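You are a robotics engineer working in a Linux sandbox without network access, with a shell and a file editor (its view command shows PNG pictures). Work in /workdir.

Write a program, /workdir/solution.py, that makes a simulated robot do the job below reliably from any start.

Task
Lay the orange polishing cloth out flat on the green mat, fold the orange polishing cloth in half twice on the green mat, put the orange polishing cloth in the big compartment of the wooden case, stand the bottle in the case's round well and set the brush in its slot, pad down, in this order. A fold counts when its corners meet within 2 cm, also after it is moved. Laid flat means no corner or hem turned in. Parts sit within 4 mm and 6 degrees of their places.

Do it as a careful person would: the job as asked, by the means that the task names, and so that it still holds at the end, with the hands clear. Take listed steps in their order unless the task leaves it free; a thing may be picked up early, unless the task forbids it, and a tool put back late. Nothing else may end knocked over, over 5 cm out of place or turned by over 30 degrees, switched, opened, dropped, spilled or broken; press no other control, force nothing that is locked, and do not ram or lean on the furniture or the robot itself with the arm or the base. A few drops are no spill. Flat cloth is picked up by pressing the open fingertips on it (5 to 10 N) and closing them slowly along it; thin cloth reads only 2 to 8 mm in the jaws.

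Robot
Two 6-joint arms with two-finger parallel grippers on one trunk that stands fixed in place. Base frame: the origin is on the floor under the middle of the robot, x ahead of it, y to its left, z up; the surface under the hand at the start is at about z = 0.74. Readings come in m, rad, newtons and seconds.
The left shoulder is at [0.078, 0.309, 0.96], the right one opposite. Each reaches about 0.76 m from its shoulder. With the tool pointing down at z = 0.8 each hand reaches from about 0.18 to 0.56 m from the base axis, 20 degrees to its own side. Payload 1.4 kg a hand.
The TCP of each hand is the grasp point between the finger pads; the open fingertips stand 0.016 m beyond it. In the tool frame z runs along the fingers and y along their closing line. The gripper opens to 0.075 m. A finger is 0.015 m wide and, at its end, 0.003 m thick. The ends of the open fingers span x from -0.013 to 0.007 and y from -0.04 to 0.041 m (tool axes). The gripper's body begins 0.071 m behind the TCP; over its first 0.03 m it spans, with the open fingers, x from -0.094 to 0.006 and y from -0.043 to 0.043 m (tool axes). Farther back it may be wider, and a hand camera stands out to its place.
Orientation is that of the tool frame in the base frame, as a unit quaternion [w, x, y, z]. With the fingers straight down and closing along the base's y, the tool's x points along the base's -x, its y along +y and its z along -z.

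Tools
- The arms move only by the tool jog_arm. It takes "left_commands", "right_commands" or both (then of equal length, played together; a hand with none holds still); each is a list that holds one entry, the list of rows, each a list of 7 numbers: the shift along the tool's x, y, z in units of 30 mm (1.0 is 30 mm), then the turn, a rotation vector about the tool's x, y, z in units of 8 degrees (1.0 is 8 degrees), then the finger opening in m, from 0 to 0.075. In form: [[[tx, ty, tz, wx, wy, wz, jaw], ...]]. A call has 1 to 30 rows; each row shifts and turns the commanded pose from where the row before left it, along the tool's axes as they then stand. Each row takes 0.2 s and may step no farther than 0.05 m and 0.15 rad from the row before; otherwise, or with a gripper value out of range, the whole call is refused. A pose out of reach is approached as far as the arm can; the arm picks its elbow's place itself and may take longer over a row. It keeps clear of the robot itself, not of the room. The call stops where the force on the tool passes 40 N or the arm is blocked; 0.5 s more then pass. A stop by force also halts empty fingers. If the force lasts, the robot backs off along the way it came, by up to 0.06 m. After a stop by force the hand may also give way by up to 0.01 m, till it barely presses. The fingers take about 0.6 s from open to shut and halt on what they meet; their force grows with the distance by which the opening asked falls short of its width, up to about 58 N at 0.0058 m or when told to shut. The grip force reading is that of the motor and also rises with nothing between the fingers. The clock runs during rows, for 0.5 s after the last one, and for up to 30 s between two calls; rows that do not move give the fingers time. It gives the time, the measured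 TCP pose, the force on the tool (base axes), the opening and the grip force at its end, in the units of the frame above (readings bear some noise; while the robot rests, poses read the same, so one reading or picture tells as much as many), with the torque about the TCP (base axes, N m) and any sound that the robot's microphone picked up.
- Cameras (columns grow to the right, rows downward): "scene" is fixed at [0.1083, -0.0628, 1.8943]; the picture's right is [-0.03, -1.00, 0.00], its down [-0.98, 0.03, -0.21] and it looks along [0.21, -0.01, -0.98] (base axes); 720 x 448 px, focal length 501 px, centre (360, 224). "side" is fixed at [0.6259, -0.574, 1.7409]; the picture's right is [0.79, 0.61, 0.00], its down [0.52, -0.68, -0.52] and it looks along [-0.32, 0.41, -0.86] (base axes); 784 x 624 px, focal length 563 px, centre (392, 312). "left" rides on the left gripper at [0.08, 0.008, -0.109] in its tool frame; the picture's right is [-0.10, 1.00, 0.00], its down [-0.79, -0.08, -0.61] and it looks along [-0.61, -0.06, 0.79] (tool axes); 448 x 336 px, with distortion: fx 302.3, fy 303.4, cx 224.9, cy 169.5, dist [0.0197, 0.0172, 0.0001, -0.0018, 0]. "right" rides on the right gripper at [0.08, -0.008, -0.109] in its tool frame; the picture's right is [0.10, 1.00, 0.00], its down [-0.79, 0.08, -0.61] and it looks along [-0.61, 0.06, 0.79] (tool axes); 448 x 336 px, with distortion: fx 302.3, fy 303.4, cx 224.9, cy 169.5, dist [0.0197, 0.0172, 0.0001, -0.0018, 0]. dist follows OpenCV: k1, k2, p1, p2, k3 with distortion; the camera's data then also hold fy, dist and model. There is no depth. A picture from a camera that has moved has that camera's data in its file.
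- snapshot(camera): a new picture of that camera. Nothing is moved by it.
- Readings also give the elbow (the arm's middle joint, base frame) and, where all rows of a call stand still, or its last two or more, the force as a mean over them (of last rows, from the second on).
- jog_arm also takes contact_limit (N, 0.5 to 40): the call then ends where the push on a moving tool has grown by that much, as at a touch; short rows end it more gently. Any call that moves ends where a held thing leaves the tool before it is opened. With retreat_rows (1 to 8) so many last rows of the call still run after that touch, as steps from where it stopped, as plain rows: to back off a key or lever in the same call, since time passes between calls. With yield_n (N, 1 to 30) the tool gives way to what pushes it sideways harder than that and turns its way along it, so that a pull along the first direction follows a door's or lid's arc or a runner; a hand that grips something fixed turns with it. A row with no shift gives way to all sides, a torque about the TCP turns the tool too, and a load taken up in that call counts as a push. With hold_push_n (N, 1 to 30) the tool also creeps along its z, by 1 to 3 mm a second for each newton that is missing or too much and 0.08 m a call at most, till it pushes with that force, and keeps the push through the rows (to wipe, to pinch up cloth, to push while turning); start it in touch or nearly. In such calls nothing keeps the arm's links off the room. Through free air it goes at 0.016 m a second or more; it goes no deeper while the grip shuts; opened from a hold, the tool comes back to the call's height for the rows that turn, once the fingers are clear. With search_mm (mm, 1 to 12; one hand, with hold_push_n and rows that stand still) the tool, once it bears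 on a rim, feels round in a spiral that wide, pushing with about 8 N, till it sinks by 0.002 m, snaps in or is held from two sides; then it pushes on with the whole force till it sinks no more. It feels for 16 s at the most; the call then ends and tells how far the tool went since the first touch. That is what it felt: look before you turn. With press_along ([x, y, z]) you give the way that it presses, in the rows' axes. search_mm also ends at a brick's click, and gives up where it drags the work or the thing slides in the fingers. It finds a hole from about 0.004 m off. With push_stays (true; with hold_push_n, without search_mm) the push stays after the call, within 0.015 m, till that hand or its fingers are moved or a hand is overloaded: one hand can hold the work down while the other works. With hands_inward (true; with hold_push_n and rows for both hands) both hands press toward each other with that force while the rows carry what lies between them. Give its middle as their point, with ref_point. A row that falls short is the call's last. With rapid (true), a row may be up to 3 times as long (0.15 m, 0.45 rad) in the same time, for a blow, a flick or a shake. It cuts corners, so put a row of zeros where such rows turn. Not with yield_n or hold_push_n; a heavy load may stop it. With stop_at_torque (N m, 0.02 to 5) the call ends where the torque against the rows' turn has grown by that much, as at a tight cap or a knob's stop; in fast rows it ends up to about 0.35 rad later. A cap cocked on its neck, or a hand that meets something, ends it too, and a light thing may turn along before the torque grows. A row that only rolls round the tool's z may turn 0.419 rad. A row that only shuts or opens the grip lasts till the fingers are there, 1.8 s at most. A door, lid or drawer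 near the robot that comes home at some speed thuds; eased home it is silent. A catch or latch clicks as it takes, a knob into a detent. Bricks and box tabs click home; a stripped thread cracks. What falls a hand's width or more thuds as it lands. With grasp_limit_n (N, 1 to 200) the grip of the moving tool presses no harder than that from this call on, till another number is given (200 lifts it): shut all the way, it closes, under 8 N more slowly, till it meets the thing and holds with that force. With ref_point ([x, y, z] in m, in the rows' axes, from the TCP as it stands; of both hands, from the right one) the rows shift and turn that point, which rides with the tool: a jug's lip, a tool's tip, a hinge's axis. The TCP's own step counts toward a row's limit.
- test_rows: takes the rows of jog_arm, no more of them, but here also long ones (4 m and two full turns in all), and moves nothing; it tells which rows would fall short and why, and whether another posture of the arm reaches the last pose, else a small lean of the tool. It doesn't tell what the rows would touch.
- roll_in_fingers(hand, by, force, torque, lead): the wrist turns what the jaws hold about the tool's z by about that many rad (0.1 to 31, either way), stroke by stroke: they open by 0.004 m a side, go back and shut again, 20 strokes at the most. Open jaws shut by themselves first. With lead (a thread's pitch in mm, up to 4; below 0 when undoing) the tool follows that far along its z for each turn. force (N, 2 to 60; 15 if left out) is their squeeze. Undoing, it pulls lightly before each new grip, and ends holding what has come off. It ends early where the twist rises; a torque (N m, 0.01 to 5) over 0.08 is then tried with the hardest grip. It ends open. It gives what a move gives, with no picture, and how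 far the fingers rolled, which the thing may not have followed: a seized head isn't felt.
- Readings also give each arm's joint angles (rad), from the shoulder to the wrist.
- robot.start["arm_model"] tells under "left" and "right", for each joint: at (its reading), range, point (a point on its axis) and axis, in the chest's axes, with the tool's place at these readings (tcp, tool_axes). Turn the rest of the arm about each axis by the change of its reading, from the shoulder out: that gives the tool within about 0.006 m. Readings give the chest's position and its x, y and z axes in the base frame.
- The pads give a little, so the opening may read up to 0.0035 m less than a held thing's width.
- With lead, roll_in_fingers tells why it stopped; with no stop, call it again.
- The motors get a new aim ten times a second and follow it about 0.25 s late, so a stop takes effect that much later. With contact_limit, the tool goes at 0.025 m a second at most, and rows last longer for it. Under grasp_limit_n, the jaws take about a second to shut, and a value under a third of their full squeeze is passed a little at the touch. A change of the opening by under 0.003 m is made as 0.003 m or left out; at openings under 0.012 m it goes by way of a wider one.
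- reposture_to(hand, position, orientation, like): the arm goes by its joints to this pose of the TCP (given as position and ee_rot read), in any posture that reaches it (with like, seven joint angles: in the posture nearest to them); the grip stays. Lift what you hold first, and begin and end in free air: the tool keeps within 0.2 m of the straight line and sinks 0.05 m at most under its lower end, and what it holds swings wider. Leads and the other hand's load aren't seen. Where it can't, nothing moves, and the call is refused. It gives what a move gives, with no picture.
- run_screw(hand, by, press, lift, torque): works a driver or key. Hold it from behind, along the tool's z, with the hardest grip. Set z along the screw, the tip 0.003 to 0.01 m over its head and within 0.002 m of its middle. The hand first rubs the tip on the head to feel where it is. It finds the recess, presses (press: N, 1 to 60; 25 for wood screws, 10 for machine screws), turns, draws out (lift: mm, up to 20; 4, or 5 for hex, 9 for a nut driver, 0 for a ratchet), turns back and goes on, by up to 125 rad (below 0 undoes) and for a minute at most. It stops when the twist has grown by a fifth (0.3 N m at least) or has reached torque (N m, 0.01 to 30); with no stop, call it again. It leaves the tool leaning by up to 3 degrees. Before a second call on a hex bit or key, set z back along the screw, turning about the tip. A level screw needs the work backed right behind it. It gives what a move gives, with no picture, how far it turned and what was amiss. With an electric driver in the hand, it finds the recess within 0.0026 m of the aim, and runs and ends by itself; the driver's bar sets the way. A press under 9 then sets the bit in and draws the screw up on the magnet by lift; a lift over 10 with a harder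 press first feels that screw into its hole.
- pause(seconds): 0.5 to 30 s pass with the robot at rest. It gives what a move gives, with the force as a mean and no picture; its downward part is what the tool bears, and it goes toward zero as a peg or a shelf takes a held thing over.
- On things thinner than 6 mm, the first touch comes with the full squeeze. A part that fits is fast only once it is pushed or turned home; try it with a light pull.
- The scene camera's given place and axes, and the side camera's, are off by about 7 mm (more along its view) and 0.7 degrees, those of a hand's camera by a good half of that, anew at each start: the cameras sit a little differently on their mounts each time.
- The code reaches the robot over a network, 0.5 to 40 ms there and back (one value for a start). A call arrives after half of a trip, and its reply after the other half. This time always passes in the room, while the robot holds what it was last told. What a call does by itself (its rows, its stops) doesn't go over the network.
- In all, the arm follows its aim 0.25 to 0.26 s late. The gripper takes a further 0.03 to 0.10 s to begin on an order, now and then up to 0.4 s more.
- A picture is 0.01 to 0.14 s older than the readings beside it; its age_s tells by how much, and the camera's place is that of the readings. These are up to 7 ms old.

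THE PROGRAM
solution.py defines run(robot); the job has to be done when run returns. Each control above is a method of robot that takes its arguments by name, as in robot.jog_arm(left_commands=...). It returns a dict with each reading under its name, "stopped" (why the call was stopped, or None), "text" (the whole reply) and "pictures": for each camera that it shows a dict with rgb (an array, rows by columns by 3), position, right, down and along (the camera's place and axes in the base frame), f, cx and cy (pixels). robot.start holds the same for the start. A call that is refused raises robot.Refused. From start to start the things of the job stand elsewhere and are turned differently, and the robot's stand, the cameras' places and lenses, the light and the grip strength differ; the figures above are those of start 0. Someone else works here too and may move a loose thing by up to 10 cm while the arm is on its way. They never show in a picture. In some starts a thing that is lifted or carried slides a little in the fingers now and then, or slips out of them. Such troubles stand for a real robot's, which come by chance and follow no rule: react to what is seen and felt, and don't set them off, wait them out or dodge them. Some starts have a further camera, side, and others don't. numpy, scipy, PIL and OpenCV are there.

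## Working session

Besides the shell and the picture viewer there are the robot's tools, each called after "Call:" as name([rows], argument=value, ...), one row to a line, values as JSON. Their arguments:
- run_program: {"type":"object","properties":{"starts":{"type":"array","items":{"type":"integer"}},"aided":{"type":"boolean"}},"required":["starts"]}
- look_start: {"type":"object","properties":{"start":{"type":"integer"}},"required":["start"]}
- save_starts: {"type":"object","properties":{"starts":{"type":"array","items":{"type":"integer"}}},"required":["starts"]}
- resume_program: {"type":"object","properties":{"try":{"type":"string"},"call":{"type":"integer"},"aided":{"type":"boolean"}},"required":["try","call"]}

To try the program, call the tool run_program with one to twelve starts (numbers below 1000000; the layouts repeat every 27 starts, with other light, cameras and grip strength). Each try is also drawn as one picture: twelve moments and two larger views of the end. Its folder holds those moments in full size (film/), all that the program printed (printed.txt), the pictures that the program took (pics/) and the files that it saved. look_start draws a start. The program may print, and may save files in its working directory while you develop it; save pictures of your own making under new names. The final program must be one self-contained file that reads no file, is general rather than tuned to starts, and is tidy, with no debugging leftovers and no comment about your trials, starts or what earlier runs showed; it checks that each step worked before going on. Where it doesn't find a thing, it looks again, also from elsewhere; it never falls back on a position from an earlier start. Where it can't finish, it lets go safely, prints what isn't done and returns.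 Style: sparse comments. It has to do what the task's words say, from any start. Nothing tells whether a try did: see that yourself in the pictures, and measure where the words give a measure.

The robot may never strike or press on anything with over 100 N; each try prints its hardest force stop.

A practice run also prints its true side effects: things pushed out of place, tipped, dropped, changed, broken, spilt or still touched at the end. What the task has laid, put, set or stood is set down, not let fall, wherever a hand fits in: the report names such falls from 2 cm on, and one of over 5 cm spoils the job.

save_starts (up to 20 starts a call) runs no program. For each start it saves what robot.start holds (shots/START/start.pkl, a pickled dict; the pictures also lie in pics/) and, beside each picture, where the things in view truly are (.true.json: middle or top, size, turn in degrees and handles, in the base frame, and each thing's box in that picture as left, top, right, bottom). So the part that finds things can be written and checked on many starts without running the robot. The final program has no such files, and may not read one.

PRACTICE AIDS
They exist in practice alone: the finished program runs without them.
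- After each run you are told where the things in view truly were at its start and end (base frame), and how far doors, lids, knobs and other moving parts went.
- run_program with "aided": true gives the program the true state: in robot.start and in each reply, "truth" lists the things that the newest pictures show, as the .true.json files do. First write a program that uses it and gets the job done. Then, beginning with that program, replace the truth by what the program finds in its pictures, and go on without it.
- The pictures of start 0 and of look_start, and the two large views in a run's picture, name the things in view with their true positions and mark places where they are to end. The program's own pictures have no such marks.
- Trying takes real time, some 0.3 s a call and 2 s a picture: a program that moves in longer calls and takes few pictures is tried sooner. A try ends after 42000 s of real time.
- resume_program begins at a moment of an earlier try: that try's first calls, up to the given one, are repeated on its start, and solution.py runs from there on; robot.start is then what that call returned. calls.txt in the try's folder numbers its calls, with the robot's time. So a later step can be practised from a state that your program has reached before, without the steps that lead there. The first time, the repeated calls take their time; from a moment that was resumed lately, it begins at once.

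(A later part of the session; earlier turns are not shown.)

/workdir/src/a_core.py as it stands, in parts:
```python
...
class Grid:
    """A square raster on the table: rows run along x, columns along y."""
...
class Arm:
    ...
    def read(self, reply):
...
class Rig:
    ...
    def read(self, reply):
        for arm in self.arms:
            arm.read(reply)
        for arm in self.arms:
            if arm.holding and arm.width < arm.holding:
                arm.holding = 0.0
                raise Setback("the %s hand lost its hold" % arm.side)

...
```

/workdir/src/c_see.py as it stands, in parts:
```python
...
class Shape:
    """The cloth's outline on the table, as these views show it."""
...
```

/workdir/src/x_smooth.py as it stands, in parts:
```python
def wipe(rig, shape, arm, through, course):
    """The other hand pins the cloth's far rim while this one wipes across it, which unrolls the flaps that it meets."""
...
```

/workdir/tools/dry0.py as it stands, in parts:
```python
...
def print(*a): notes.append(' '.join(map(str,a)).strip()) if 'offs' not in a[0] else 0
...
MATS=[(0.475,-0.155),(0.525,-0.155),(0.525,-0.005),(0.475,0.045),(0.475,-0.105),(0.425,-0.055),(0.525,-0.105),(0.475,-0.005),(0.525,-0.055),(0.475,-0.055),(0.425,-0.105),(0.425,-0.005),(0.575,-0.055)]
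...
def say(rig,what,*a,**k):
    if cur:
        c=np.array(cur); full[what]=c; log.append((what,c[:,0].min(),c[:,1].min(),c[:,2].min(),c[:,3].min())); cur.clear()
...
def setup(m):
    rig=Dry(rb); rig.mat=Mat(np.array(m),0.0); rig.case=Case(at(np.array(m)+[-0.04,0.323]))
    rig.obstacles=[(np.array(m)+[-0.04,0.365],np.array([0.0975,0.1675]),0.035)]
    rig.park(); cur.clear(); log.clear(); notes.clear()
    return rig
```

```bash
cd /workdir && cat src/b_hands.py src/d_spread.py
```

```text
# ---------------------------------------------------------------- fingertips on the table

POINT = np.array([0.005, 0, TIP])
HULL = np.array([[0.115, 0.03, -0.085], [0.115, -0.03, -0.085], [-0.094, 0.043, -0.071],
                 [-0.094, -0.043, -0.071], [0.006, 0.043, -0.071], [0.006, -0.043, -0.071]])
BALLS = np.array([[-0.01, 0, -0.035, 0.028], [-0.045, 0, -0.1, 0.055], [-0.045, 0, -0.165, 0.067],
                  [-0.05, 0, -0.23, 0.065], [0.085, 0, -0.11, 0.035]])
ROLL = 1.8
GAP = 0.046
LIGHT = 0.3


def tipped(xy, height, R):
    """The pose that puts the fingertips at this place."""
    return at(xy, height) - R @ POINT, R


def tip(arm):
    p, R = arm.pose
    return p + R @ POINT - at([0, 0])


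def facing(R):
    """The yaw of an orientation, whatever its lean."""
    axis = np.cross(R[:, 2], -UP)
    upright = rot(unit(axis) * np.arctan2(norm(axis), -R[2, 2])) @ R
    return heading(-upright[:, 0])


def clearance(rig, pose):
    """How far the gripper's body and camera keep off the table, the things on it and the trunk."""
    p, R = pose
    hull = p + HULL @ R.T - at([0, 0])
    gaps = hull[:, 2]
    for centre, half, top in rig.obstacles:
        gaps = np.minimum(gaps, np.maximum((np.abs(hull[:, :2] - centre) - half).max(1) - 0.012, hull[:, 2] - top))
    wrist, lens = p + R @ WRIST, p + R @ BALLS[4, :3]
    return np.array([gaps.min() - 0.008, max(wrist[0] - 0.22, wrist[2] - 1.03),
                     max(lens[0] - 0.2, lens[2] - 0.93, abs(lens[1]) - 0.38)])


def clear(rig, pose):
    return clearance(rig, pose).min() > 0


def apart(poses):
    """The gap between the two hands."""
    sets = []
    for arm, (p, R) in poses.items():
        pivots = arm.chain(arm.joints((p, R))[0])[1]
        sets.append((np.vstack([p + BALLS[:, :3] @ R.T, pivots[3], (pivots[2] + pivots[3]) / 2]),
                     np.r_[BALLS[:, 3], 0.053, 0.045]))
    (a, ra), (b, rb) = sets
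    return (np.linalg.norm(a[:, None] - b, axis=2) - ra[:, None] - rb).min()


def rollable(arm, xy, yaw):
    return arm.bearing(xy) + np.clip(wrap(yaw - arm.bearing(xy)), -ROLL, ROLL)


def reach(rig, arm, xy, height, yaw, least=0.0, skew=0.0):
    """Fingertips at this place, leaning by `least` or as much more as is needed; `skew` keeps the wrist to its side."""
    out = arm.bearing(xy) - arm.sign * skew
    axis = np.array([np.sin(out), -np.cos(out), 0])
    upright, best = tool(rollable(arm, xy, yaw)), None
    for tilt in np.r_[np.arange(least, 1.45, 0.04), np.arange(least - 0.04, -0.6, -0.04)]:
        pose = tipped(xy, height, rot(tilt * axis) @ upright)
        margin = arm.margin(pose) if clear(rig, pose) else -9
        if margin > 0.12:
            return pose
        if best is None or margin > best[0]:
            best = margin, pose
    return best[1]


def nearest(rig, arm, xy, height, R, beside=None):
    """Fingertips at this place, the tool turned from R no more than joints, trunk and the other hand's pose demand."""
    ideal = tipped(xy, height, R)
    shift, turned = arm.nominal(ideal)[0] - ideal[0], arm.nominal(ideal)[1]

    def misses(change):
        pose = tipped(xy, height, rot(change) @ R)
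        room = apart({arm: pose, rig.other(arm): beside}) - 0.03 if beside else 0
        slack = arm.joints((pose[0] + shift, rot(change) @ turned))[1] - 0.12
        return np.r_[change * [1, 1, 1.5], 15 * np.minimum(np.r_[slack, 6 * clearance(rig, pose), 6 * room], 0)]

    return tipped(xy, height, rot(least_squares(misses, np.zeros(3), xtol=1e-3).x) @ R)


def carry(rig, paths, speed=0.2, least=0.3, skew=0.0, **options):
    """Takes fingertips through waypoints (x, y, height, yaw); `least` and `skew` hold for both hands, or come in pairs."""
    least, skew = (dict(zip(rig.arms, np.broadcast_to(value, 2))) for value in (least, skew))
    last = {arm: np.r_[arm.aim[0] + arm.aim[1] @ POINT - at([0, 0]), facing(arm.aim[1])] for arm in paths}
    tilt = {arm: np.arccos(min(1, -arm.aim[1][2, 2])) for arm in paths}
    goals = {arm: [] for arm in paths}
    for i in range(max(len(path) for path in paths.values())):
        ends = {arm: np.array(path[min(i, len(path) - 1)], float) for arm, path in paths.items()}
        for arm in paths:
            for w in (last[arm], ends[arm]):
                w[3] = rollable(arm, w, w[3])
        count = max(max(norm(ends[a][:3] - last[a][:3]) / (0.2 * speed), abs(ends[a][3] - last[a][3]) / 0.11)
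                    for a in paths)
        count = max(1, int(np.ceil(count)))
        for arm, k in product(paths, range(count)):
            w = last[arm] + (ends[arm] - last[arm]) * (k + 1) / count
            tilt[arm] += np.clip(least[arm] - tilt[arm], -0.07, 0.07)
            goals[arm].append(reach(rig, arm, w[:2], w[2], w[3], tilt[arm], skew[arm]))
        last = ends
    return rig.move(goals, speed=0.21, **options)


def pinch_tool(rig, arm, xy, ridge, slack=0.7, least=0.0, beside=None, flips=(0, np.pi)):
    """An orientation that sets both fingertips down, about `ridge` running between them, or None."""
    out, other = arm.bearing(xy), rig.other(arm)
    options = product(flips, np.linspace(-slack, slack, 2 * int(slack / 0.1) + 1), np.arange(least, 0.66, 0.05))
    options = sorted(options, key=lambda o: 2 * abs(o[1]) + 1.2 * o[2] + 0.3 * abs(wrap(ridge + o[0] + o[1] - out)))
    for (margin, room), (flip, turn, tilt) in product(((0.1, 0.04), (0.1, 0.015), (0.04, 0.015)), options):
        yaw = ridge + flip + turn
        if abs(wrap(yaw - out)) < ROLL + 0.15 * (len(flips) == 1):
            R = tool(yaw, tilt * np.sign(np.cos(yaw - out)))
            low = tipped(xy, 0, R)
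            if (arm.margin(low) > margin and arm.margin(tipped(xy, 0.03, R)) > margin - 0.02 and clear(rig, low)
                    and apart({arm: low, other: beside or other.aim}) > room):
                return R
    return None


def hover(rig, places, gap, height=0.07):
    """Holds each hand over its place so that its camera has the place in sight."""
    poses = {}
    for arm, (xy, R) in places.items():
        sight = R @ unit([-0.36, 0, 1])
        p = at(xy) - R @ arm.lens
        poses[arm] = p + sight * (TABLE + height - (p + R @ POINT)[2]) / sight[2], R
        if arm.margin(poses[arm]) < 0.02 or not clear(rig, poses[arm]):
            poses[arm] = reach(rig, arm, xy, height, facing(R), np.arccos(min(1, -R[2, 2])))
    return rig.swing(poses, jaw=gap)


def pinch(rig, places, gap=GAP, push=6.0, floor=0.0, ease=0.0):
    """Each arm presses its open fingertips on the cloth at its (xy, orientation) and shuts them.
    At the opening `ease` they stop pressing: the ridge then stands, and stays in their middle."""
    def bear(steps):
        rig.send({arm: [(arm.pressing(tipped(xy, floor, R), force), jaw) for force, jaw in steps]
                  for arm, (xy, R) in places.items()})

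    down = {arm: [tipped(xy, floor + h, R) for h in (0.03, 0.008)] for arm, (xy, R) in places.items()}
    if not rig.move(down, speed=0.12, jaw=gap):
        return None
    bear([(force, gap) for force in np.linspace(0, push, 4)])
    if ease:
        bear([(push, jaw) for jaw in np.linspace(gap, ease, int((gap - ease) / 0.005) + 1)[1:]] + [(LIGHT, ease)] * 3)
        bear([(LIGHT, jaw) for jaw in np.linspace(ease, 0, 5)[1:]])
    else:
        rig.grip(list(places), 0, 4 if gap < 0.061 and push < 9 else 12)
    rig.move({arm: tipped(xy, floor + 0.015, R) for arm, (xy, R) in places.items()}, speed=0.1)
    return all([clasps(arm) for arm in places])


def clasps(arm):
    """Whether there is cloth in the shut jaws; if so, each move from now on watches that it stays."""
    arm.holding = 0.0007 if arm.width > 0.0007 else 0.0
    return bool(arm.holding)


def unclasp(rig, arms, gap):
    for arm in arms:
        arm.holding = 0.0
    rig.grip(arms, gap, 2)


def back_off(rig, arms):
    """Draws each hand back along its fingers and up."""
    poses = {arm: arm.aim for arm in arms if tip(arm)[2] < 0.13}
    if poses:
        rig.swing({arm: (p - 0.04 * R[:, 2] + UP * max(0.01, 0.06 - tip(arm)[2]), R) for arm, (p, R) in poses.items()})


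def let_go(rig, arms, gap=0.025):
    unclasp(rig, arms, gap)
    back_off(rig, arms)


def iron(rig, places, gap, push):
    """Undoes a pinch: the fingertips bear lightly on the cloth and spread it as they open."""
    rig.move({arm: tipped(xy, 0.006, R) for arm, (xy, R) in places.items()}, speed=0.1)
    for arm in places:
        arm.holding = 0.0
    rig.send({arm: [(arm.pressing(tipped(xy, 0, R), push), t * gap) for t in (0, 0, 0.25, 0.5, 0.75, 1, 1)]
              for arm, (xy, R) in places.items()})
    rig.move({arm: [tipped(xy, h, R) for h in (0.01, 0.04)] for arm, (xy, R) in places.items()}, speed=0.12)


def stroke(rig, strokes):
    """Each arm sets its shut fingertips on the cloth and drags it along its (from, to)."""
    def along(arm, share, height):
        start, end = strokes[arm]
        return nearest(rig, arm, start + (end - start) * share, height, tools[arm])

    tools = {}
    for arm, (start, end) in strokes.items():
        far = max(start, end, key=lambda xy: norm(xy - arm.base))
        yaw = arm.bearing(far) - 1.5 * arm.sign * (norm(far - arm.base) > 0.57)
        tools[arm] = reach(rig, arm, far, 0.01, yaw, 0.3)[1]
    above = {arm: reach(rig, arm, strokes[arm][0], 0.06, facing(R), np.arccos(-R[2, 2])) for arm, R in tools.items()}
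    stages = above, *({arm: along(arm, share, 0) for arm in tools} for share in (0, 1))
    must(min(map(apart, stages)) > 0.015, "there is no room for both hands")
    must(rig.swing(above, jaw=0))
    must(rig.move({arm: [along(arm, 0, height) for height in (0.03, 0.006)] for arm in tools}, speed=0.12))
    count = 1 + int(max(norm(end - start) for start, end in strokes.values()) / 0.01)
    shares = np.r_[0, 0, np.arange(1, count + 1) / count, 1]
    must(rig.send({arm: [(arm.pressing(along(arm, t, 0), 3.0), 0) for t in shares] for arm in tools}))
    rig.move({arm: [along(arm, 1, height) for height in (0.01, 0.03)] for arm in tools}, speed=0.12)
    rig.park()


# ---------------------------------------------------------------- spreading the cloth

HEM = 0.008
ONE_LAYER = 0.0025


def survey(rig, arms=()):
    views = rig.overview() + [rig.look(arm) for arm in arms]
    shape = Shape(views, Grid(rig.mat.point(0, -0.1), 0.48, 0.0015), rig.obstacles)
    keep(rig, 'survey', views)  # DEV
    return shape


def search(rig):
    """Looks for the cloth with the fixed cameras, then with each hand; None if the left hand has fetched it."""
    spots = ((rig.right, (0, -0.3)), (rig.right, (-0.15, -0.1)), (rig.right, (0.15, -0.4)), (rig.left, (-0.15, 0.1)),
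             (rig.left, (0.15, 0.2)), (rig.left, (0, 0.5)))
    shape = survey(rig)
    if shape.area < 0.003 and fetch(rig):
        return None
    for arm, spot in spots:
        if shape.area > 0.001:
            return shape
        xy = rig.mat.point(*spot)
        shape = Shape([inspect(rig, arm, at(xy), 0.25)], Grid(xy, 0.3, 0.0015), rig.obstacles)
        rig.park()
    raise Failed("the cloth is not to be seen")


def lane(rig):
    """Where across the mat both arms work best."""
    return np.clip(-rig.mat.centre[1], -0.035, 0.035)


def remote(rig):
    """From 0 to 1: how much the mat strains the left arm's reach."""
    return np.interp(norm(rig.mat.centre - rig.left.base), (0.58, 0.62), (0, 1))


def inside(xy, inward, closing, gap):
    """The spot nearest to a corner at which both open fingertips stand on the cloth."""
    sides = [way(heading(inward) + turn) for turn in (-np.pi / 4, np.pi / 4)]
    return xy + sum(u * (HEM + 0.003 * abs(cross(u, closing)) + gap / 2 * abs(u @ closing)) for u in sides)


def closer(rig, arm, xy, inward, within=0.015):
    """The corner near `xy` as the hand's camera shows it, or None if there is no cloth there."""
    view = rig.look(arm)
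    close = Shape([view], Grid(xy, 0.09, 0.0007), rig.obstacles)
    keep(rig, 'close', [view], xy=xy, corner=True)  # DEV
    if close.area < 0.001 or np.linalg.norm(close.ring - xy, axis=1).min() > 0.04:
        return None
    for c in close.corners:
        if norm(c.xy - xy) < within and c.known > 0.5 and c.blunt < 0.01:
            return c.xy, c.inward
    return close.ring[np.argmin(np.linalg.norm(close.ring - xy, axis=1))], inward


def take(rig, corners, gap=GAP, slack=0.7, single=False):
    """Each arm pinches its corner (xy, inward, turn), the ridge being turned from the corner's middle line."""
    depth = dict.fromkeys(corners, 0.0)

    def places(arms):
        found = {}
        for arm in arms:
            xy, inward, turn = corners[arm]
            xy, ridge = xy + depth[arm] * inward, heading(inward) + turn
            spot = inside(xy, inward, way(ridge + np.pi / 2), gap)
            R = pinch_tool(rig, arm, spot, ridge, slack, 0.3 * (len(corners) - 1))
            R = pinch_tool(rig, arm, spot, ridge, 1.5, 0.3) if R is None else R
            if R is None:
                print('   no tool', arm.side, mm(xy - rig.mat.centre))  # DEV
                return None
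            found[arm] = inside(xy, inward, R[:2, 1], gap), R
            arm.body = wrap(heading(inward) - facing(R))
        return found

    corners = dict(corners)
    for attempt in range(3):
        arms = [arm for arm in corners if not arm.holding]
        plan = places(arms)
        if plan is None or not hover(rig, {arm: ((xy + corners[arm][0]) / 2, R) for arm, (xy, R) in plan.items()}, gap):
            return False
        for arm in arms:
            seen = closer(rig, arm, *corners[arm][:2])
            if seen is None:
                print('   not there')  # DEV
                return False
            corners[arm] = (*seen, corners[arm][2])
        plan = places(arms)
        if plan is None:
            return False
        if pinch(rig, plan, gap) is None:
            return False
        for arm in arms: d = np.linalg.norm(_data[-1]['own'][:, :2] - corners[arm][0], axis=1); print('   take', arm.side, mm(corners[arm][0] - rig.mat.centre), 'c%d miss %d' % (d.argmin(), 1000 * d.min()), 'body %.1f tilt %.2f gap %d' % (arm.body, np.arccos(-plan[arm][1][2, 2]), gap * 1000), 'w %d' % (arm.width * 1e4))  # DEV
        again = [arm for arm in arms if not arm.holding or single and attempt < 2 and arm.width > ONE_LAYER]
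        if not again:
            return True
        gap = min(gap + 0.01 * any(not arm.holding for arm in again), 0.06)
        for arm in again:
            depth[arm] += 0.02 * bool(arm.holding)
        let_go(rig, again, gap)
    return False


def release(rig, arms):
    let_go(rig, arms)
    rig.park(*arms)


def put_down(rig):
    """Lowers whatever cloth the hands hold to the mat before they let go."""
    arms = [arm for arm in rig.arms if arm.holding]
    if arms:
        middle = np.mean([tip(arm)[:2] for arm in arms], 0)
        shift = rig.mat.point(*np.clip(rig.mat.local(middle), (-0.08, -0.3), (0.1, 0.08))) - middle
        carry(rig, {arm: [[*(tip(arm)[:2] + shift), height, facing(arm.aim[1])] for height in (tip(arm)[2], 0.015)]
                    for arm in arms})
    release(rig, rig.arms)


def trail(rig, arm, length):
    """Lets the cloth hang from one hand and draws it out on the table, its tail towards the other arm."""
    mat, s = rig.mat, arm.sign
    start = mat.point(-0.09, -0.12 * s + (s < 0) * 0.03)
    start[1] = np.clip(start[1], -0.18, 0.06)
    along = unit([np.interp(mat.centre[0], (0.5, 0.575), (0.42, 0.42 if s > 0 else 0.1)), 0.9 * s])
    yaw = heading(-along) - arm.body
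    carry(rig, {arm: [[*(tip(arm)[:2] + start) / 2, 0.28, yaw], [*start, 0.35, yaw]]}, rest=1)
    shake(rig, [arm], (0, 0, -0.08))
    carry(rig, {arm: [[*(start + along * 0.12), length - 0.04, yaw],
                      [*(start + along * (length + 0.07)), 0.035 + 0.015 * s, yaw]]}, speed=0.15, least=0.45, skew=0.6)


def sweep(rig, span, path, inward, **options):
    """Takes both hands abreast through waypoints (x on the mat, height)."""
    paths = {arm: [[*rig.mat.point(x, lane(rig) + arm.sign * span / 2), height, -arm.sign * inward - arm.body]
                   for x, height in path] for arm in rig.arms}

    def room(leaning):
        return min(apart({arm: reach(rig, arm, w[:2], w[2], w[3], *leaning) for arm, w in zip(paths, stop)})
                   for stop in zip(*paths.values()))

    leanings = (0.4, 0), (0.45, 0.4), (0.5, 0.8), (0.7, 0.4), (0.8, 0.8)
    least, skew = next((leaning for leaning in leanings if room(leaning) > 0.025), None) or max(leanings, key=room)
    carry(rig, paths, least=least, skew=skew, **options)


def between(rig):
    return norm((tip(rig.left) - tip(rig.right))[:2])


def shake(rig, arms, jerk):
    rig.send({arm: [((arm.command[0] + k * np.array(jerk), arm.command[1]), 0) for k in (1, 0, 1, 0, 1, 0, 0, 0)]
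              for arm in arms}, rapid=True)


def hang(rig, longest, x, inward):
    """Lifts the cloth and parts the hands till it is taut between them; returns their span."""
    span = min(between(rig), longest)
    sweep(rig, span, [(0.0, 0.22)], inward, rest=1)
    while span < longest + 0.02 and span - between(rig) < 0.02:
        span += 0.02
        sweep(rig, span, [(0.0, 0.22)], inward, rest=1)
    span = min(between(rig) - 0.006, longest)
    sweep(rig, span, [(x, 0.24)], inward, rest=1)
    shake(rig, rig.arms, (-0.09 * np.sign(x), 0, 0))
    say(rig, '  hang %.3f of %.3f' % (between(rig), span))  # DEV
    return span


def lay_away(rig, inward):
    """Draws the cloth down on the mat away from the robot, which brings its lowest corners to the front."""
    span = hang(rig, 0.3, -0.14, inward)
    sweep(rig, span, [(-0.05, 0.165), (min(0.085, 0.59 - rig.mat.centre[0]), 0.015)], inward, speed=0.15)


def lay_flat(rig):
    """Draws the cloth towards the robot till its near hem hangs over the table's edge, where it falls open."""
    inward = np.pi / 4
    span = hang(rig, 0.238, 0.12, inward)
    sweep(rig, span, [(0.02, 0.165), (-0.08, 0.08)], inward, speed=0.15)
    sweep(rig, span, [(-0.12, 0.05), (rig.edge, 0.04), (rig.edge - 0.01, 0.015)], inward, speed=0.15)
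    shape = survey(rig, rig.arms)
    lying = np.where(shape.mask, rig.mat.local(shape.grid.xy)[..., 0] - rig.edge, 0).max(0)
    say(rig, '  lying %d' % (1e3 * np.median(lying[lying > 0]) if lying.any() else 0))  # DEV
    if (lying > 0.65 * SIDE).sum() <= (lying > 0).sum() / 2:
        lay_away(rig, inward)
    release(rig, rig.arms)


def draw_up(rig, shape):
    """Drags the cloth by its far corners from the table's edge to the middle of the mat."""
    corners = shape.box()[0]
    half = np.array([SIDE, min(norm(corners[1, 1] - corners[1, -1]) + 0.012, SIDE)]) / 2
    with suppress(Setback):
        drag_corners(rig, corners, half, (1, 1), (1, -1))
    release(rig, rig.arms)
    return survey(rig)


def corner_goal(rig, half, key):
    centre = -0.007 - 0.009 * remote(rig), lane(rig)
    return rig.mat.point(*(centre + half * np.array(key)))


def drag_corners(rig, corners, half, *keys):
    stroke(rig, {arm: (corners[key] - 0.014 * np.array(key), corner_goal(rig, half, key) - 0.014 * np.array(key))
                 for arm, key in zip(rig.arms, keys)})


def first_hold(rig, shape, tried):
    for c, arm in product(shape.corners, (rig.right, rig.left)):
        fresh = all(norm(c.xy - xy) > 0.015 for xy in tried)
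        if fresh and c.known > 0.5 and pinch_tool(rig, arm, c.xy + 0.03 * c.inward, heading(c.inward)) is not None:
            tried.append(c.xy)
            return take(rig, {arm: (c.xy, c.inward, 0)}, 0.042)
    tried.clear()
    return False


def take_top(rig, arms, xy, floor=0.0):
    """Pinches the cloth away from its rim, where the upper layer comes up alone."""
    for arm in arms:
        pose = reach(rig, arm, xy, floor, arm.bearing(xy), 0.1)
        if arm.margin(pose) > 0.05 and pose[1][2, 2] < -0.7:
            arm.body = 0.0
            rig.swing({arm: reach(rig, arm, xy, 0.09, arm.bearing(xy), np.arccos(-pose[1][2, 2]))}, jaw=0.04)
            return pinch(rig, {arm: (xy, pose[1])}, 0.04, 5.0, floor + 0.003, 0.02)
    return False


def take_tail(rig, holder):
    """The free hand takes the corner that is farthest from the other one's hold."""
    length = 0.27
    for _ in range(3):
        trail(rig, holder, length)
        shape, grip = survey(rig), tip(holder)[:2]
        must(shape.area > 0.001, "the cloth is hidden")
        far = np.linalg.norm(shape.ring - grip, axis=1)
        say(rig, 'trail %s far %.3f' % (holder.side, far.max()))  # DEV
        if far.max() < 0.17:
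            break
        tails = [(c.xy, c.inward) for c in shape.corners if norm(c.xy - grip) > far.max() - 0.03]
        xy, inward = tails[0] if tails else (shape.ring[np.argmax(far)], shape.inward[np.argmax(far)])
        if take(rig, {rig.other(holder): (xy, inward, 0)}, 0.04):
            return True
        release(rig, [rig.other(holder)])
        length = np.clip(far.max() - 0.015, 0.19, 0.3)
    return False


def open_out(rig, holder):
    """The holder changes over to a corner next to the other hand's; the cloth is then laid down by these two."""
    lay_away(rig, np.pi / 2)
    holder, free = rig.other(holder), holder
    let_go(rig, [free])
    peer(rig, free, rig.mat.point(0, lane(rig)))
    shape, grip = survey(rig, [free]), tip(holder)[:2]
    say(rig, 'folded')  # DEV
    print('   corners', [(mm(c.xy - rig.mat.centre), mm(norm(c.xy - grip)), round(float(c.cost), 1), round(float(max(u @ unit(grip - c.xy) for u in c.sides)), 2), 'T' if np.linalg.norm(own(rig)[:, :2] - c.xy, axis=1).min() < 0.01 else '') for c in shape.corners[:3]])  # DEV
    c = next((c for c in shape.corners if 0.14 < norm(c.xy - grip) < 0.26 and c.xy[0] < grip[0] - 0.07), None)
    if c and take(rig, {free: (c.xy, c.inward, np.pi / 4 * np.sign(cross(c.inward, grip - c.xy)))}, single=True):
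        lay_flat(rig)


def peer(rig, arm, xy):
    """Turns the hand's camera on this place from the arm's own side, clear of the other hand."""
    for tilt in (0.0, 0.15, 0.3, 0.45):
        R = tool(arm.bearing(xy) - 0.5 * arm.sign, tilt)
        pose = at(xy) - R @ (arm.lens + 0.33 * unit([-0.6, 0, 0.8])), R
        if arm.margin(pose) > 0.05 and clear(rig, pose) and apart({arm: pose, rig.other(arm): rig.other(arm).aim}) > 0.04:
            return rig.swing({arm: pose})
    return rig.park(arm)


def stretch(rig, shape):
    """Drags the corners, two opposite ones at a time, to where those of the flat cloth belong. Wrinkles that would
    skew the folds make one diagonal short; that one is pulled farther."""
    short, extra, last, misfits = 1 if shape.skew() > 0 else -1, 0.0025, None, []
    for _ in range(5):
        misfits.append(shape.misfit(FLAT)[2])
        skew = short * shape.skew()
        say(rig, '  stretch misfit %d skew %d' % (1000 * shape.misfit(FLAT, 0.004)[2], 1000 * skew))  # DEV
        stuck = len(misfits) > 2 and misfits[-1] > max(0.6 * misfits[-3], 0.007 + rig.curl)
        if stuck or last and is_flat(rig, shape) and -0.009 < skew < 0.001:
            break
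        extra += 0.004 * (skew > 0.001)
        last = short if skew > 0.001 or last != short and skew > -0.009 else -short
        drag_corners(rig, shape.box()[0], SIDE / 2 + extra * (last == short), (-last, 1), (last, -1))
        shape = survey(rig)
        must(shape.area > 0.5 * SIDE ** 2, "the cloth has been rumpled")
    return shape


def is_flat(rig, shape):
    centre, yaw, misfit = shape.misfit(FLAT, rig.curl)
    return (misfit < 0.0065 and abs(yaw - rig.mat.yaw) < 0.12 and abs(rig.mat.local(centre)[1] - lane(rig)) < 0.02
            and (np.abs(rig.mat.local(shape.ring)) < MAT_HALF).all() and shape.chamfer(FLAT) < 0.007 + rig.curl)


def relay(rig, shape, turn_over=False):
    """Takes a half spread cloth by its near edge and lays it anew."""
    corners, _ = shape.box()
    ahead = heading(corners[-1, 1] - corners[-1, -1]) - np.pi / 2
    say(rig, 'relay %d' % turn_over)  # DEV
    taken = take(rig, {arm: (corners[-1, arm.sign], way(ahead - arm.sign * np.pi / 4), -arm.sign * np.pi / 4)
                       for arm in rig.arms}, slack=0.6)
    if taken and turn_over:
        lay_away(rig, np.pi / 4)
        release(rig, rig.arms)
    elif taken:
        lay_flat(rig)
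    return taken


def spread(rig, layered):
    """Works the cloth open till it lies flat. If it keeps tucking a corner under, it is turned over."""
    tried, relays, trails, strokes, turned = [], 0, 0, 0, False
    for _ in range(60):
        try:
            holder = next((arm for arm in rig.arms if arm.holding), None)
            if holder and trails < 3:
                release(rig, [rig.other(holder)])
                relays, trails, strokes, turned = 0, trails + 1, 0, False
                layered = not take_tail(rig, holder)
                if not layered:
                    open_out(rig, holder)
                    continue
            put_down(rig)
            trails, shape = 0, search(rig)
            if shape is None:
                continue
            local = rig.mat.local(shape.ring)
            hung = local[:, 0].min() < rig.edge + 0.008 and np.abs(local[:, 1]).max() < 0.25
            if hung:
                say(rig, 'over1')  # DEV
                shape = draw_up(rig, shape)
                must(shape.area > 0.001, "the cloth is hidden")
            say(rig, 'free area %.2f stray %d' % (shape.area / SIDE ** 2, 1000 * shape.box()[1]))  # DEV
            if shape.area > 0.87 * SIDE ** 2 and shape.box()[1] < 0.02 and strokes < 2:
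                strokes += 1
                shape = stretch(rig, shape)
            strokes = 0
            if is_flat(rig, shape):
                return shape
            if not turned and shape.misfit(FLAT, 0.02)[2] < 0.009:
                rig.curl, relays = min(rig.curl + 0.003, 0.012), 0
                turned = relay(rig, shape, turn_over=True)
            elif shape.area > 0.58 * SIDE ** 2 and relays < 2 + 2 * (shape.area > 0.89 * SIDE ** 2):
                turned = relays == 2
                relays += 1 if relay(rig, shape, turned) else 2
            elif not (layered and take_top(rig, rig.arms[::-1], shape.deepest())):
                release(rig, rig.arms)
                layered = not first_hold(rig, survey(rig) if layered else shape, tried)
        except Setback as setback:
            print("Trying again:", setback)
    raise Failed("the cloth would not lie flat")
```

```bash
cd /workdir && cat tools/dry0.py tools/dry2.py; cat src/c_see.py
```

```text
import sys,pickle,numpy as np,re
src=''.join(open(f'/workdir/src/{p}.py').read() for p in 'a_core b_hands c_see d_spread e_fold f_things g_stow'.split())
exec(src)
import builtins
notes=[]; V=1
def print(*a): notes.append(' '.join(map(str,a)).strip()) if 'offs' not in a[0] else 0
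def all3(*a): pass
def shot(*a): pass
def gauge(*a): pass
def mm(v): return np.round(np.asarray(v)*1000).astype(int).tolist()
last=[]
def keep(*a,**k): pass
def unmoved(*a): return True
def must(ok,what=''):
    if not ok: notes.append('MUST '+what)
start=pickle.load(open('/workdir/shots/0/start.pkl','rb'))
class RB: pass
rb=RB(); rb.start=start
MATS=[(0.475,-0.155),(0.525,-0.155),(0.525,-0.005),(0.475,0.045),(0.475,-0.105),(0.425,-0.055),(0.525,-0.105),(0.475,-0.005),(0.525,-0.055),(0.475,-0.055),(0.425,-0.105),(0.425,-0.005),(0.575,-0.055)]
log=[]; cur=[]; full={}
def say(rig,what,*a,**k):
    if cur:
        c=np.array(cur); full[what]=c; log.append((what,c[:,0].min(),c[:,1].min(),c[:,2].min(),c[:,3].min())); cur.clear()
class Dry(Rig):
    def look(s,c): pass
    def send(s,plan,**o):
        for i in range(max(map(len,plan.values()))):
            for a,st in plan.items():
                a.command,a.jaw=st[min(i,len(st)-1)]; a.reading=a.command; a.width=max(a.jaw,0.002)
            cur.append([*(a.joints(a.command)[1].min() if a in plan else 9 for a in s.arms),apart({a:a.aim for a in s.arms}),min(clearance(s,raised(a.aim,0.006+max(0,-(a.aim[0]+a.aim[1]@POINT)[2]+TABLE))).min()>-0.005 for a in s.arms)])
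        return True
class Sh:
    def __init__(s,c,yaw,size):
        s.c,s.yaw=np.array(c),yaw; last.append(s); h=np.array(size)/2
        t=np.linspace(-1,1,30); s.ring=s.c+np.vstack([np.c_[t*h[0],0*t+k*h[1]] for k in(1,-1)]+[np.c_[0*t+k*h[0],t*h[1]] for k in (1,-1)])@rot([0,0,yaw])[:2,:2].T
    def box(s): return {k:s.c+rot([0,0,s.yaw])[:2,:2]@(np.array(k)*0.125) for k in product((1,-1),repeat=2)},0
    def misfit(s,size): return s.c,s.yaw,0.003
def setup(m):
    rig=Dry(rb); rig.mat=Mat(np.array(m),0.0); rig.case=Case(at(np.array(m)+[-0.04,0.323]))
    rig.obstacles=[(np.array(m)+[-0.04,0.365],np.array([0.0975,0.1675]),0.035)]
    rig.park(); cur.clear(); log.clear(); notes.clear()
    return rig
exec(open('/workdir/tools/dry0.py').read())
import time
class S2:
    grid=Grid([0.5,0],0.5,0.01); bare=np.zeros((101,101),bool); mask=np.ones((101,101),bool)
def survey(*a): return S2
for m in MATS:
    out=[]
    for hs in ('right','left'):
        rig=setup(m); rig.edge=-0.185; h=getattr(rig,hs); f=rig.other(h); t0=time.time()
        rig.swing({h:reach(rig,h,rig.mat.point(0,0),0.02,h.bearing(m),0.3)}); cur.clear(); h.body=0.0
        trail(rig,h,0.27); say(rig,'t')
        al=unit([np.interp(m[0],(0.5,0.575),(0.42,0.42 if h.sign>0 else 0.1)),0.9*h.sign])
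        ok=''.join('+' if pinch_tool(rig,f,tip(h)[:2]-al*(d-0.035),heading(al)) is not None else '-' for d in (0.2,0.23,0.26,0.29,0.32))
        xy=tip(h)[:2]-al*0.25; R=pinch_tool(rig,f,xy,heading(al)); f.body=wrap(heading(al)-facing(R)); rig.swing({f:tipped(xy,0.015,R)}); cur.clear()
        lay_away(rig,np.pi/2); say(rig,'a'); let_go(rig,[h]); peer(rig,h,rig.mat.point(0,lane(rig))); ph=mm(tip(h)[2]); say(rig,'p')
        xy=rig.mat.point(-0.04,lane(rig)); R=pinch_tool(rig,h,xy,-h.sign*np.pi/4); h.body=wrap(-facing(R)); rig.swing({h:tipped(xy,0.015,R)}); cur.clear()
        lay_flat(rig); say(rig,'rel')
        builtins.print(m,hs[0],ok,ph,' '.join('%s %.2f/%d%s'%(w.strip()[:2],min(a,b),1000*c,'' if d else '!') for w,a,b,c,d in log),'%.0fs'%(time.time()-t0))


# ---------------------------------------------------------------- seeing the cloth

SIDE = 0.254
FLAT, STRIP, TURNED, SQUARE = (SIDE, SIDE), (SIDE / 2, SIDE), (SIDE, SIDE / 2), (SIDE / 2, SIDE / 2)


def grow(mask, size):
    return cv2.dilate(mask.astype(np.uint8), np.ones((size, size), np.uint8)) > 0


def cloth_pixels(view, dimmest=-1.2):
    """Masks of the cloth and of the bare table or mat; everything else hides the table."""
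    red, yellow, light = np.moveaxis(chroma(view.rgb) - view.wood, -1, 0)
    cloth = (red > 0.09 + 0.3 * np.maximum(yellow, 0)) & (light > dimmest)
    mat = red < -0.42
    border = grow(cloth, 5) & grow(mat, 5)
    cloth |= border & (red > -0.1) & (yellow > -0.25) & ~grow(~cloth & ~border & (np.abs(red) < 0.1), 3)
    bare = (mat | border | (np.abs(red - 0.3 * yellow) < 0.1) & (yellow > -0.17) & (light > -1.1)) & ~cloth
    return cloth & (view.hidden == 0), bare & (view.hidden == 0)


class Corner:
    """A bend of the outline, with straight lines fitted to both its sides."""

    def __init__(self, shape, index):
        ring, step = shape.ring, shape.spacing
        self.index = index
        self.sides, self.lengths, lines, rough, known = [], [], [], [], []
        for sense in (1, -1):
            run = (index + sense * np.arange(int(0.27 / step))) % len(ring)
            near = slice(int(0.007 / step), int(0.034 / step))
            mean, along = fit_line(ring[run[near]])
            lines.append((mean, along))
            rough.append(np.std(cross(along, ring[run[near]] - mean)))
            known.append(shape.sure[run[:near.stop]].mean())
            length = 0.034
            while length < 0.26 and shape.sure[run[int(length / step)]]:
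                points = ring[run[near.start:int((length + 0.008) / step)]]
                mean, along = fit_line(points)
                if np.abs(cross(along, points - mean)).max() > 0.002 + 0.015 * length:
                    break
                length += 0.008
            self.sides.append(lines[-1][1])
            self.lengths.append(length)
        (p, u), (q, v) = lines
        self.angle = np.arccos(np.clip(u @ v, -1, 1))
        self.xy = p + u * cross(q - p, v) / cross(u, v) if abs(cross(u, v)) > 0.3 else ring[index]
        self.inward = unit(u + v)
        self.blunt = np.linalg.norm(ring - self.xy, axis=1).min()
        self.rough, self.known = max(rough), min(known)
        self.cost = ((self.angle - np.pi / 2) / 0.17) ** 2 + (self.blunt / (0.001 + shape.grain)) ** 2
        self.cost += (self.rough / 0.0007) ** 2 + 10 * (1 - self.known) + sum(0.03 / n for n in self.lengths)


def cross(a, b):
    return a[..., 0] * b[..., 1] - a[..., 1] * b[..., 0]


def fit_line(points):
    mean = points.mean(0)
    along = np.linalg.svd(points - mean, full_matrices=False)[2][0]
    return mean, along * np.sign(along @ (points[-1] - points[0]) + 1e-12)


class Shape:
    """The cloth's outline on the table, as these views show it."""

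    def __init__(self, views, grid, hidden=(), height=0.001, dimmest=-1.2):
        self.grid, points = grid, grid.points(height)
        seen, free = [], []
        for view in views:
            cloth, bare = cloth_pixels(view, dimmest)
            seen.append(view.sample(cv2.GaussianBlur(cloth.astype(np.float32), (0, 0), 0.6), points))
            free.append(view.sample(cv2.GaussianBlur(bare.astype(np.float32), (0, 0), 0.6), points))
        self.grain = min(norm(v.pos - points[len(points) // 2, len(points) // 2]) / v.K[0, 0] for v in views)
        self.bare = np.max(free, 0) > 0.5
        mask = (np.max(seen, 0) > 0.5) & ~self.bare
        for centre, half, _ in hidden:
            mask &= (np.abs(grid.xy - centre) > half).any(-1)
        self.mask = ndi.binary_fill_holes(largest(ndi.binary_opening(mask, iterations=1)))
        self.area = self.mask.sum() * grid.step ** 2
        self.corners = []
        if self.area < 0.001:
            return
        self.centre = grid.xy[self.mask].mean(0)
        ring = cv2.findContours(self.mask.astype(np.uint8), cv2.RETR_EXTERNAL, cv2.CHAIN_APPROX_NONE)[0][0][:, 0, ::-1]
        ring = ndi.gaussian_filter1d(grid.origin + ring * grid.step, 1.0, axis=0, mode="wrap")
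        run = np.r_[0, np.cumsum(np.linalg.norm(np.roll(ring, -1, 0) - ring, axis=1))]
        self.spacing = 0.001
        even = np.arange(0, run[-1], self.spacing)
        ring = np.stack([np.interp(even, run, np.r_[c, c[0]]) for c in ring.T], 1)
        self.ring = ring = ring if cross(ring, np.roll(ring, -1, 0)).sum() > 0 else ring[::-1]
        along = unit(np.roll(ring, -8, 0) - np.roll(ring, 8, 0))
        self.inward = np.c_[-along[:, 1], along[:, 0]]
        self.sure = grid.value(self.bare, ring - self.inward * (0.002 + 1.5 * self.grain)) > 0.5
        ahead, behind = unit(np.roll(ring, -18, 0) - ring), unit(ring - np.roll(ring, 18, 0))
        bend = np.arctan2(cross(behind, ahead), (behind * ahead).sum(1))
        peaks = np.nonzero((bend > 0.6) & (bend == ndi.maximum_filter1d(bend, 25, mode="wrap")))[0]
        self.corners = sorted((Corner(self, i) for i in peaks), key=lambda c: c.cost)

    def depth(self):
        """How far each place lies inside the outline."""
        return (ndi.distance_transform_edt(self.mask) - ndi.distance_transform_edt(~self.mask)) * self.grid.step

    def deepest(self, among=True):
        return self.grid.xy.reshape(-1, 2)[np.argmax(self.depth() * among)]

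    def box(self):
        """The four outermost points, by their signs along x and y, and how far the outline strays from their sides."""
        yaw = wrap(np.radians(cv2.minAreaRect(self.ring.astype(np.float32))[2]), np.pi / 2)
        keys = (1, 1), (-1, 1), (-1, -1), (1, -1)
        points = np.array([self.ring[np.argmax(self.ring @ way(yaw + heading(key)))] for key in keys])
        outside = cross(self.ring[:, None] - points, unit(np.roll(points, -1, 0) - points)).max(1)
        return dict(zip(keys, points)), np.abs(outside).max()

    def misfit(self, size, curl=0.0):
        """The pose of the rectangle of this size that fits best, and the outline's greatest distance from it.
        Corners that curl up look short, so they get this allowance."""
        centre, half = self.centre, np.array(size) / 2
        yaw = wrap(np.radians(cv2.minAreaRect(self.ring.astype(np.float32))[2]), np.pi / 2)
        for _ in range(4):
            axes = rot([0, 0, yaw])[:2, :2]
            local = (self.ring - centre) @ axes
            over = np.abs(local) - half
            out = axes.T[np.argmax(over, 1)] * np.sign(local[np.arange(len(local)), np.argmax(over, 1)])[:, None]
            step = np.linalg.lstsq(np.c_[out, cross(self.ring - centre, out)], over.max(1), rcond=None)[0]
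            centre, yaw = centre + step[:2], yaw + step[2]
        blunt = [np.linalg.norm(local - half * key, axis=1).min() - self.grain for key in product((-1, 1), repeat=2)]
        stray = np.abs(over.max(1)) - curl * (over.min(1) > -0.03)
        return centre, yaw, max(stray.max(), max(blunt) - curl)

    def chamfer(self, size):
        """How far the bluntest corner falls short of where its hems would meet."""
        centre, yaw, _ = self.misfit(size)
        gaps = []
        for key in product((-1, 1), repeat=2):
            over = (self.ring - centre) @ rot([0, 0, yaw])[:2, :2] * key - np.array(size) / 2
            hems = [np.median(over[(over[:, k] > -0.04) & (np.abs(over[:, 1 - k] + 0.035) < 0.012), k]) for k in (0, 1)]
            gaps.append((sum(hems) - over.sum(1).max()) / np.sqrt(2))
        return max(gaps)

    def skew(self):
        """By how much the far hem of the flat cloth is shifted to the left of the near one."""
        centre, yaw, _ = self.misfit(FLAT)
        x, y = ((self.grid.xy[self.mask] - centre) @ rot([0, 0, yaw])[:2, :2]).T
        return SIDE * np.corrcoef(x, y)[0, 1]

    def fits(self, size, within):
        return self.area > 0.7 * size[0] * size[1] and self.misfit(size)[2] < within
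```

```bash
cd /workdir && cat > tools/dry10.py <<'EOF'
exec(open('/workdir/tools/dry0.py').read())
exec(open('/workdir/src/x_smooth.py').read())
PIN,WIPE=7,2
import time
class S3:
    def __init__(s,c):
        s.grid=Grid(c,0.4,0.004); s.mask=(np.abs(s.grid.xy-c)<[0.08,0.11]).all(-1); s.centre=np.array(c)
    depth=Shape.depth
for m in MATS[::2]:
    out=[]
    for k in range(6):
        rig=setup(m); rig.edge=-0.185; t0=time.time()
        arm=rig.arms[k%2]; course=arm.sign*np.pi/2+(1.1,1.1,-1.1,-1.1,0,0)[k]
        wipe(rig,S3(rig.mat.centre),arm,rig.mat.centre,course); say(rig,'w')
        out.append(' '.join('%.2f/%d%s'%(min(a,b),1000*c,'' if d else '!') for w,a,b,c,d in log)+str(notes))
    builtins.print(m,out)
EOF
python3 tools/dry10.py
```

```text
(0.475, -0.155) ['0.12/29[]', '0.12/29[]', '0.12/29[]', '0.11/29[]', '0.12/33[]', '0.31/29[]']
(0.525, -0.005) ['0.11/29[]', '0.12/29[]', '0.12/29[]', '0.11/29[]', '0.12/29[]', '0.12/29[]']
(0.475, -0.105) ['0.12/29[]', '0.12/29[]', '0.12/29[]', '0.11/29[]', '0.12/29[]', '0.31/29[]']
(0.525, -0.105) ['0.11/29[]', '0.12/29[]', '0.11/29[]', '0.11/29[]', '0.12/32[]', '0.22/29[]']
(0.525, -0.055) ['0.11/29[]', '0.12/29[]', '0.12/29[]', '0.11/29[]', '0.12/29[]', '0.19/29[]']
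(0.425, -0.105) ['0.16/29[]', '0.12/29[]', '0.12/29[]', '0.23/29[]', '0.18/29[]', '0.31/29[]']
(0.575, -0.055) ['0.11/29[]', '0.11/29[]', '0.11/29[]', '0.11/29[]', '0.12/33[]', '0.12/29[]']
```

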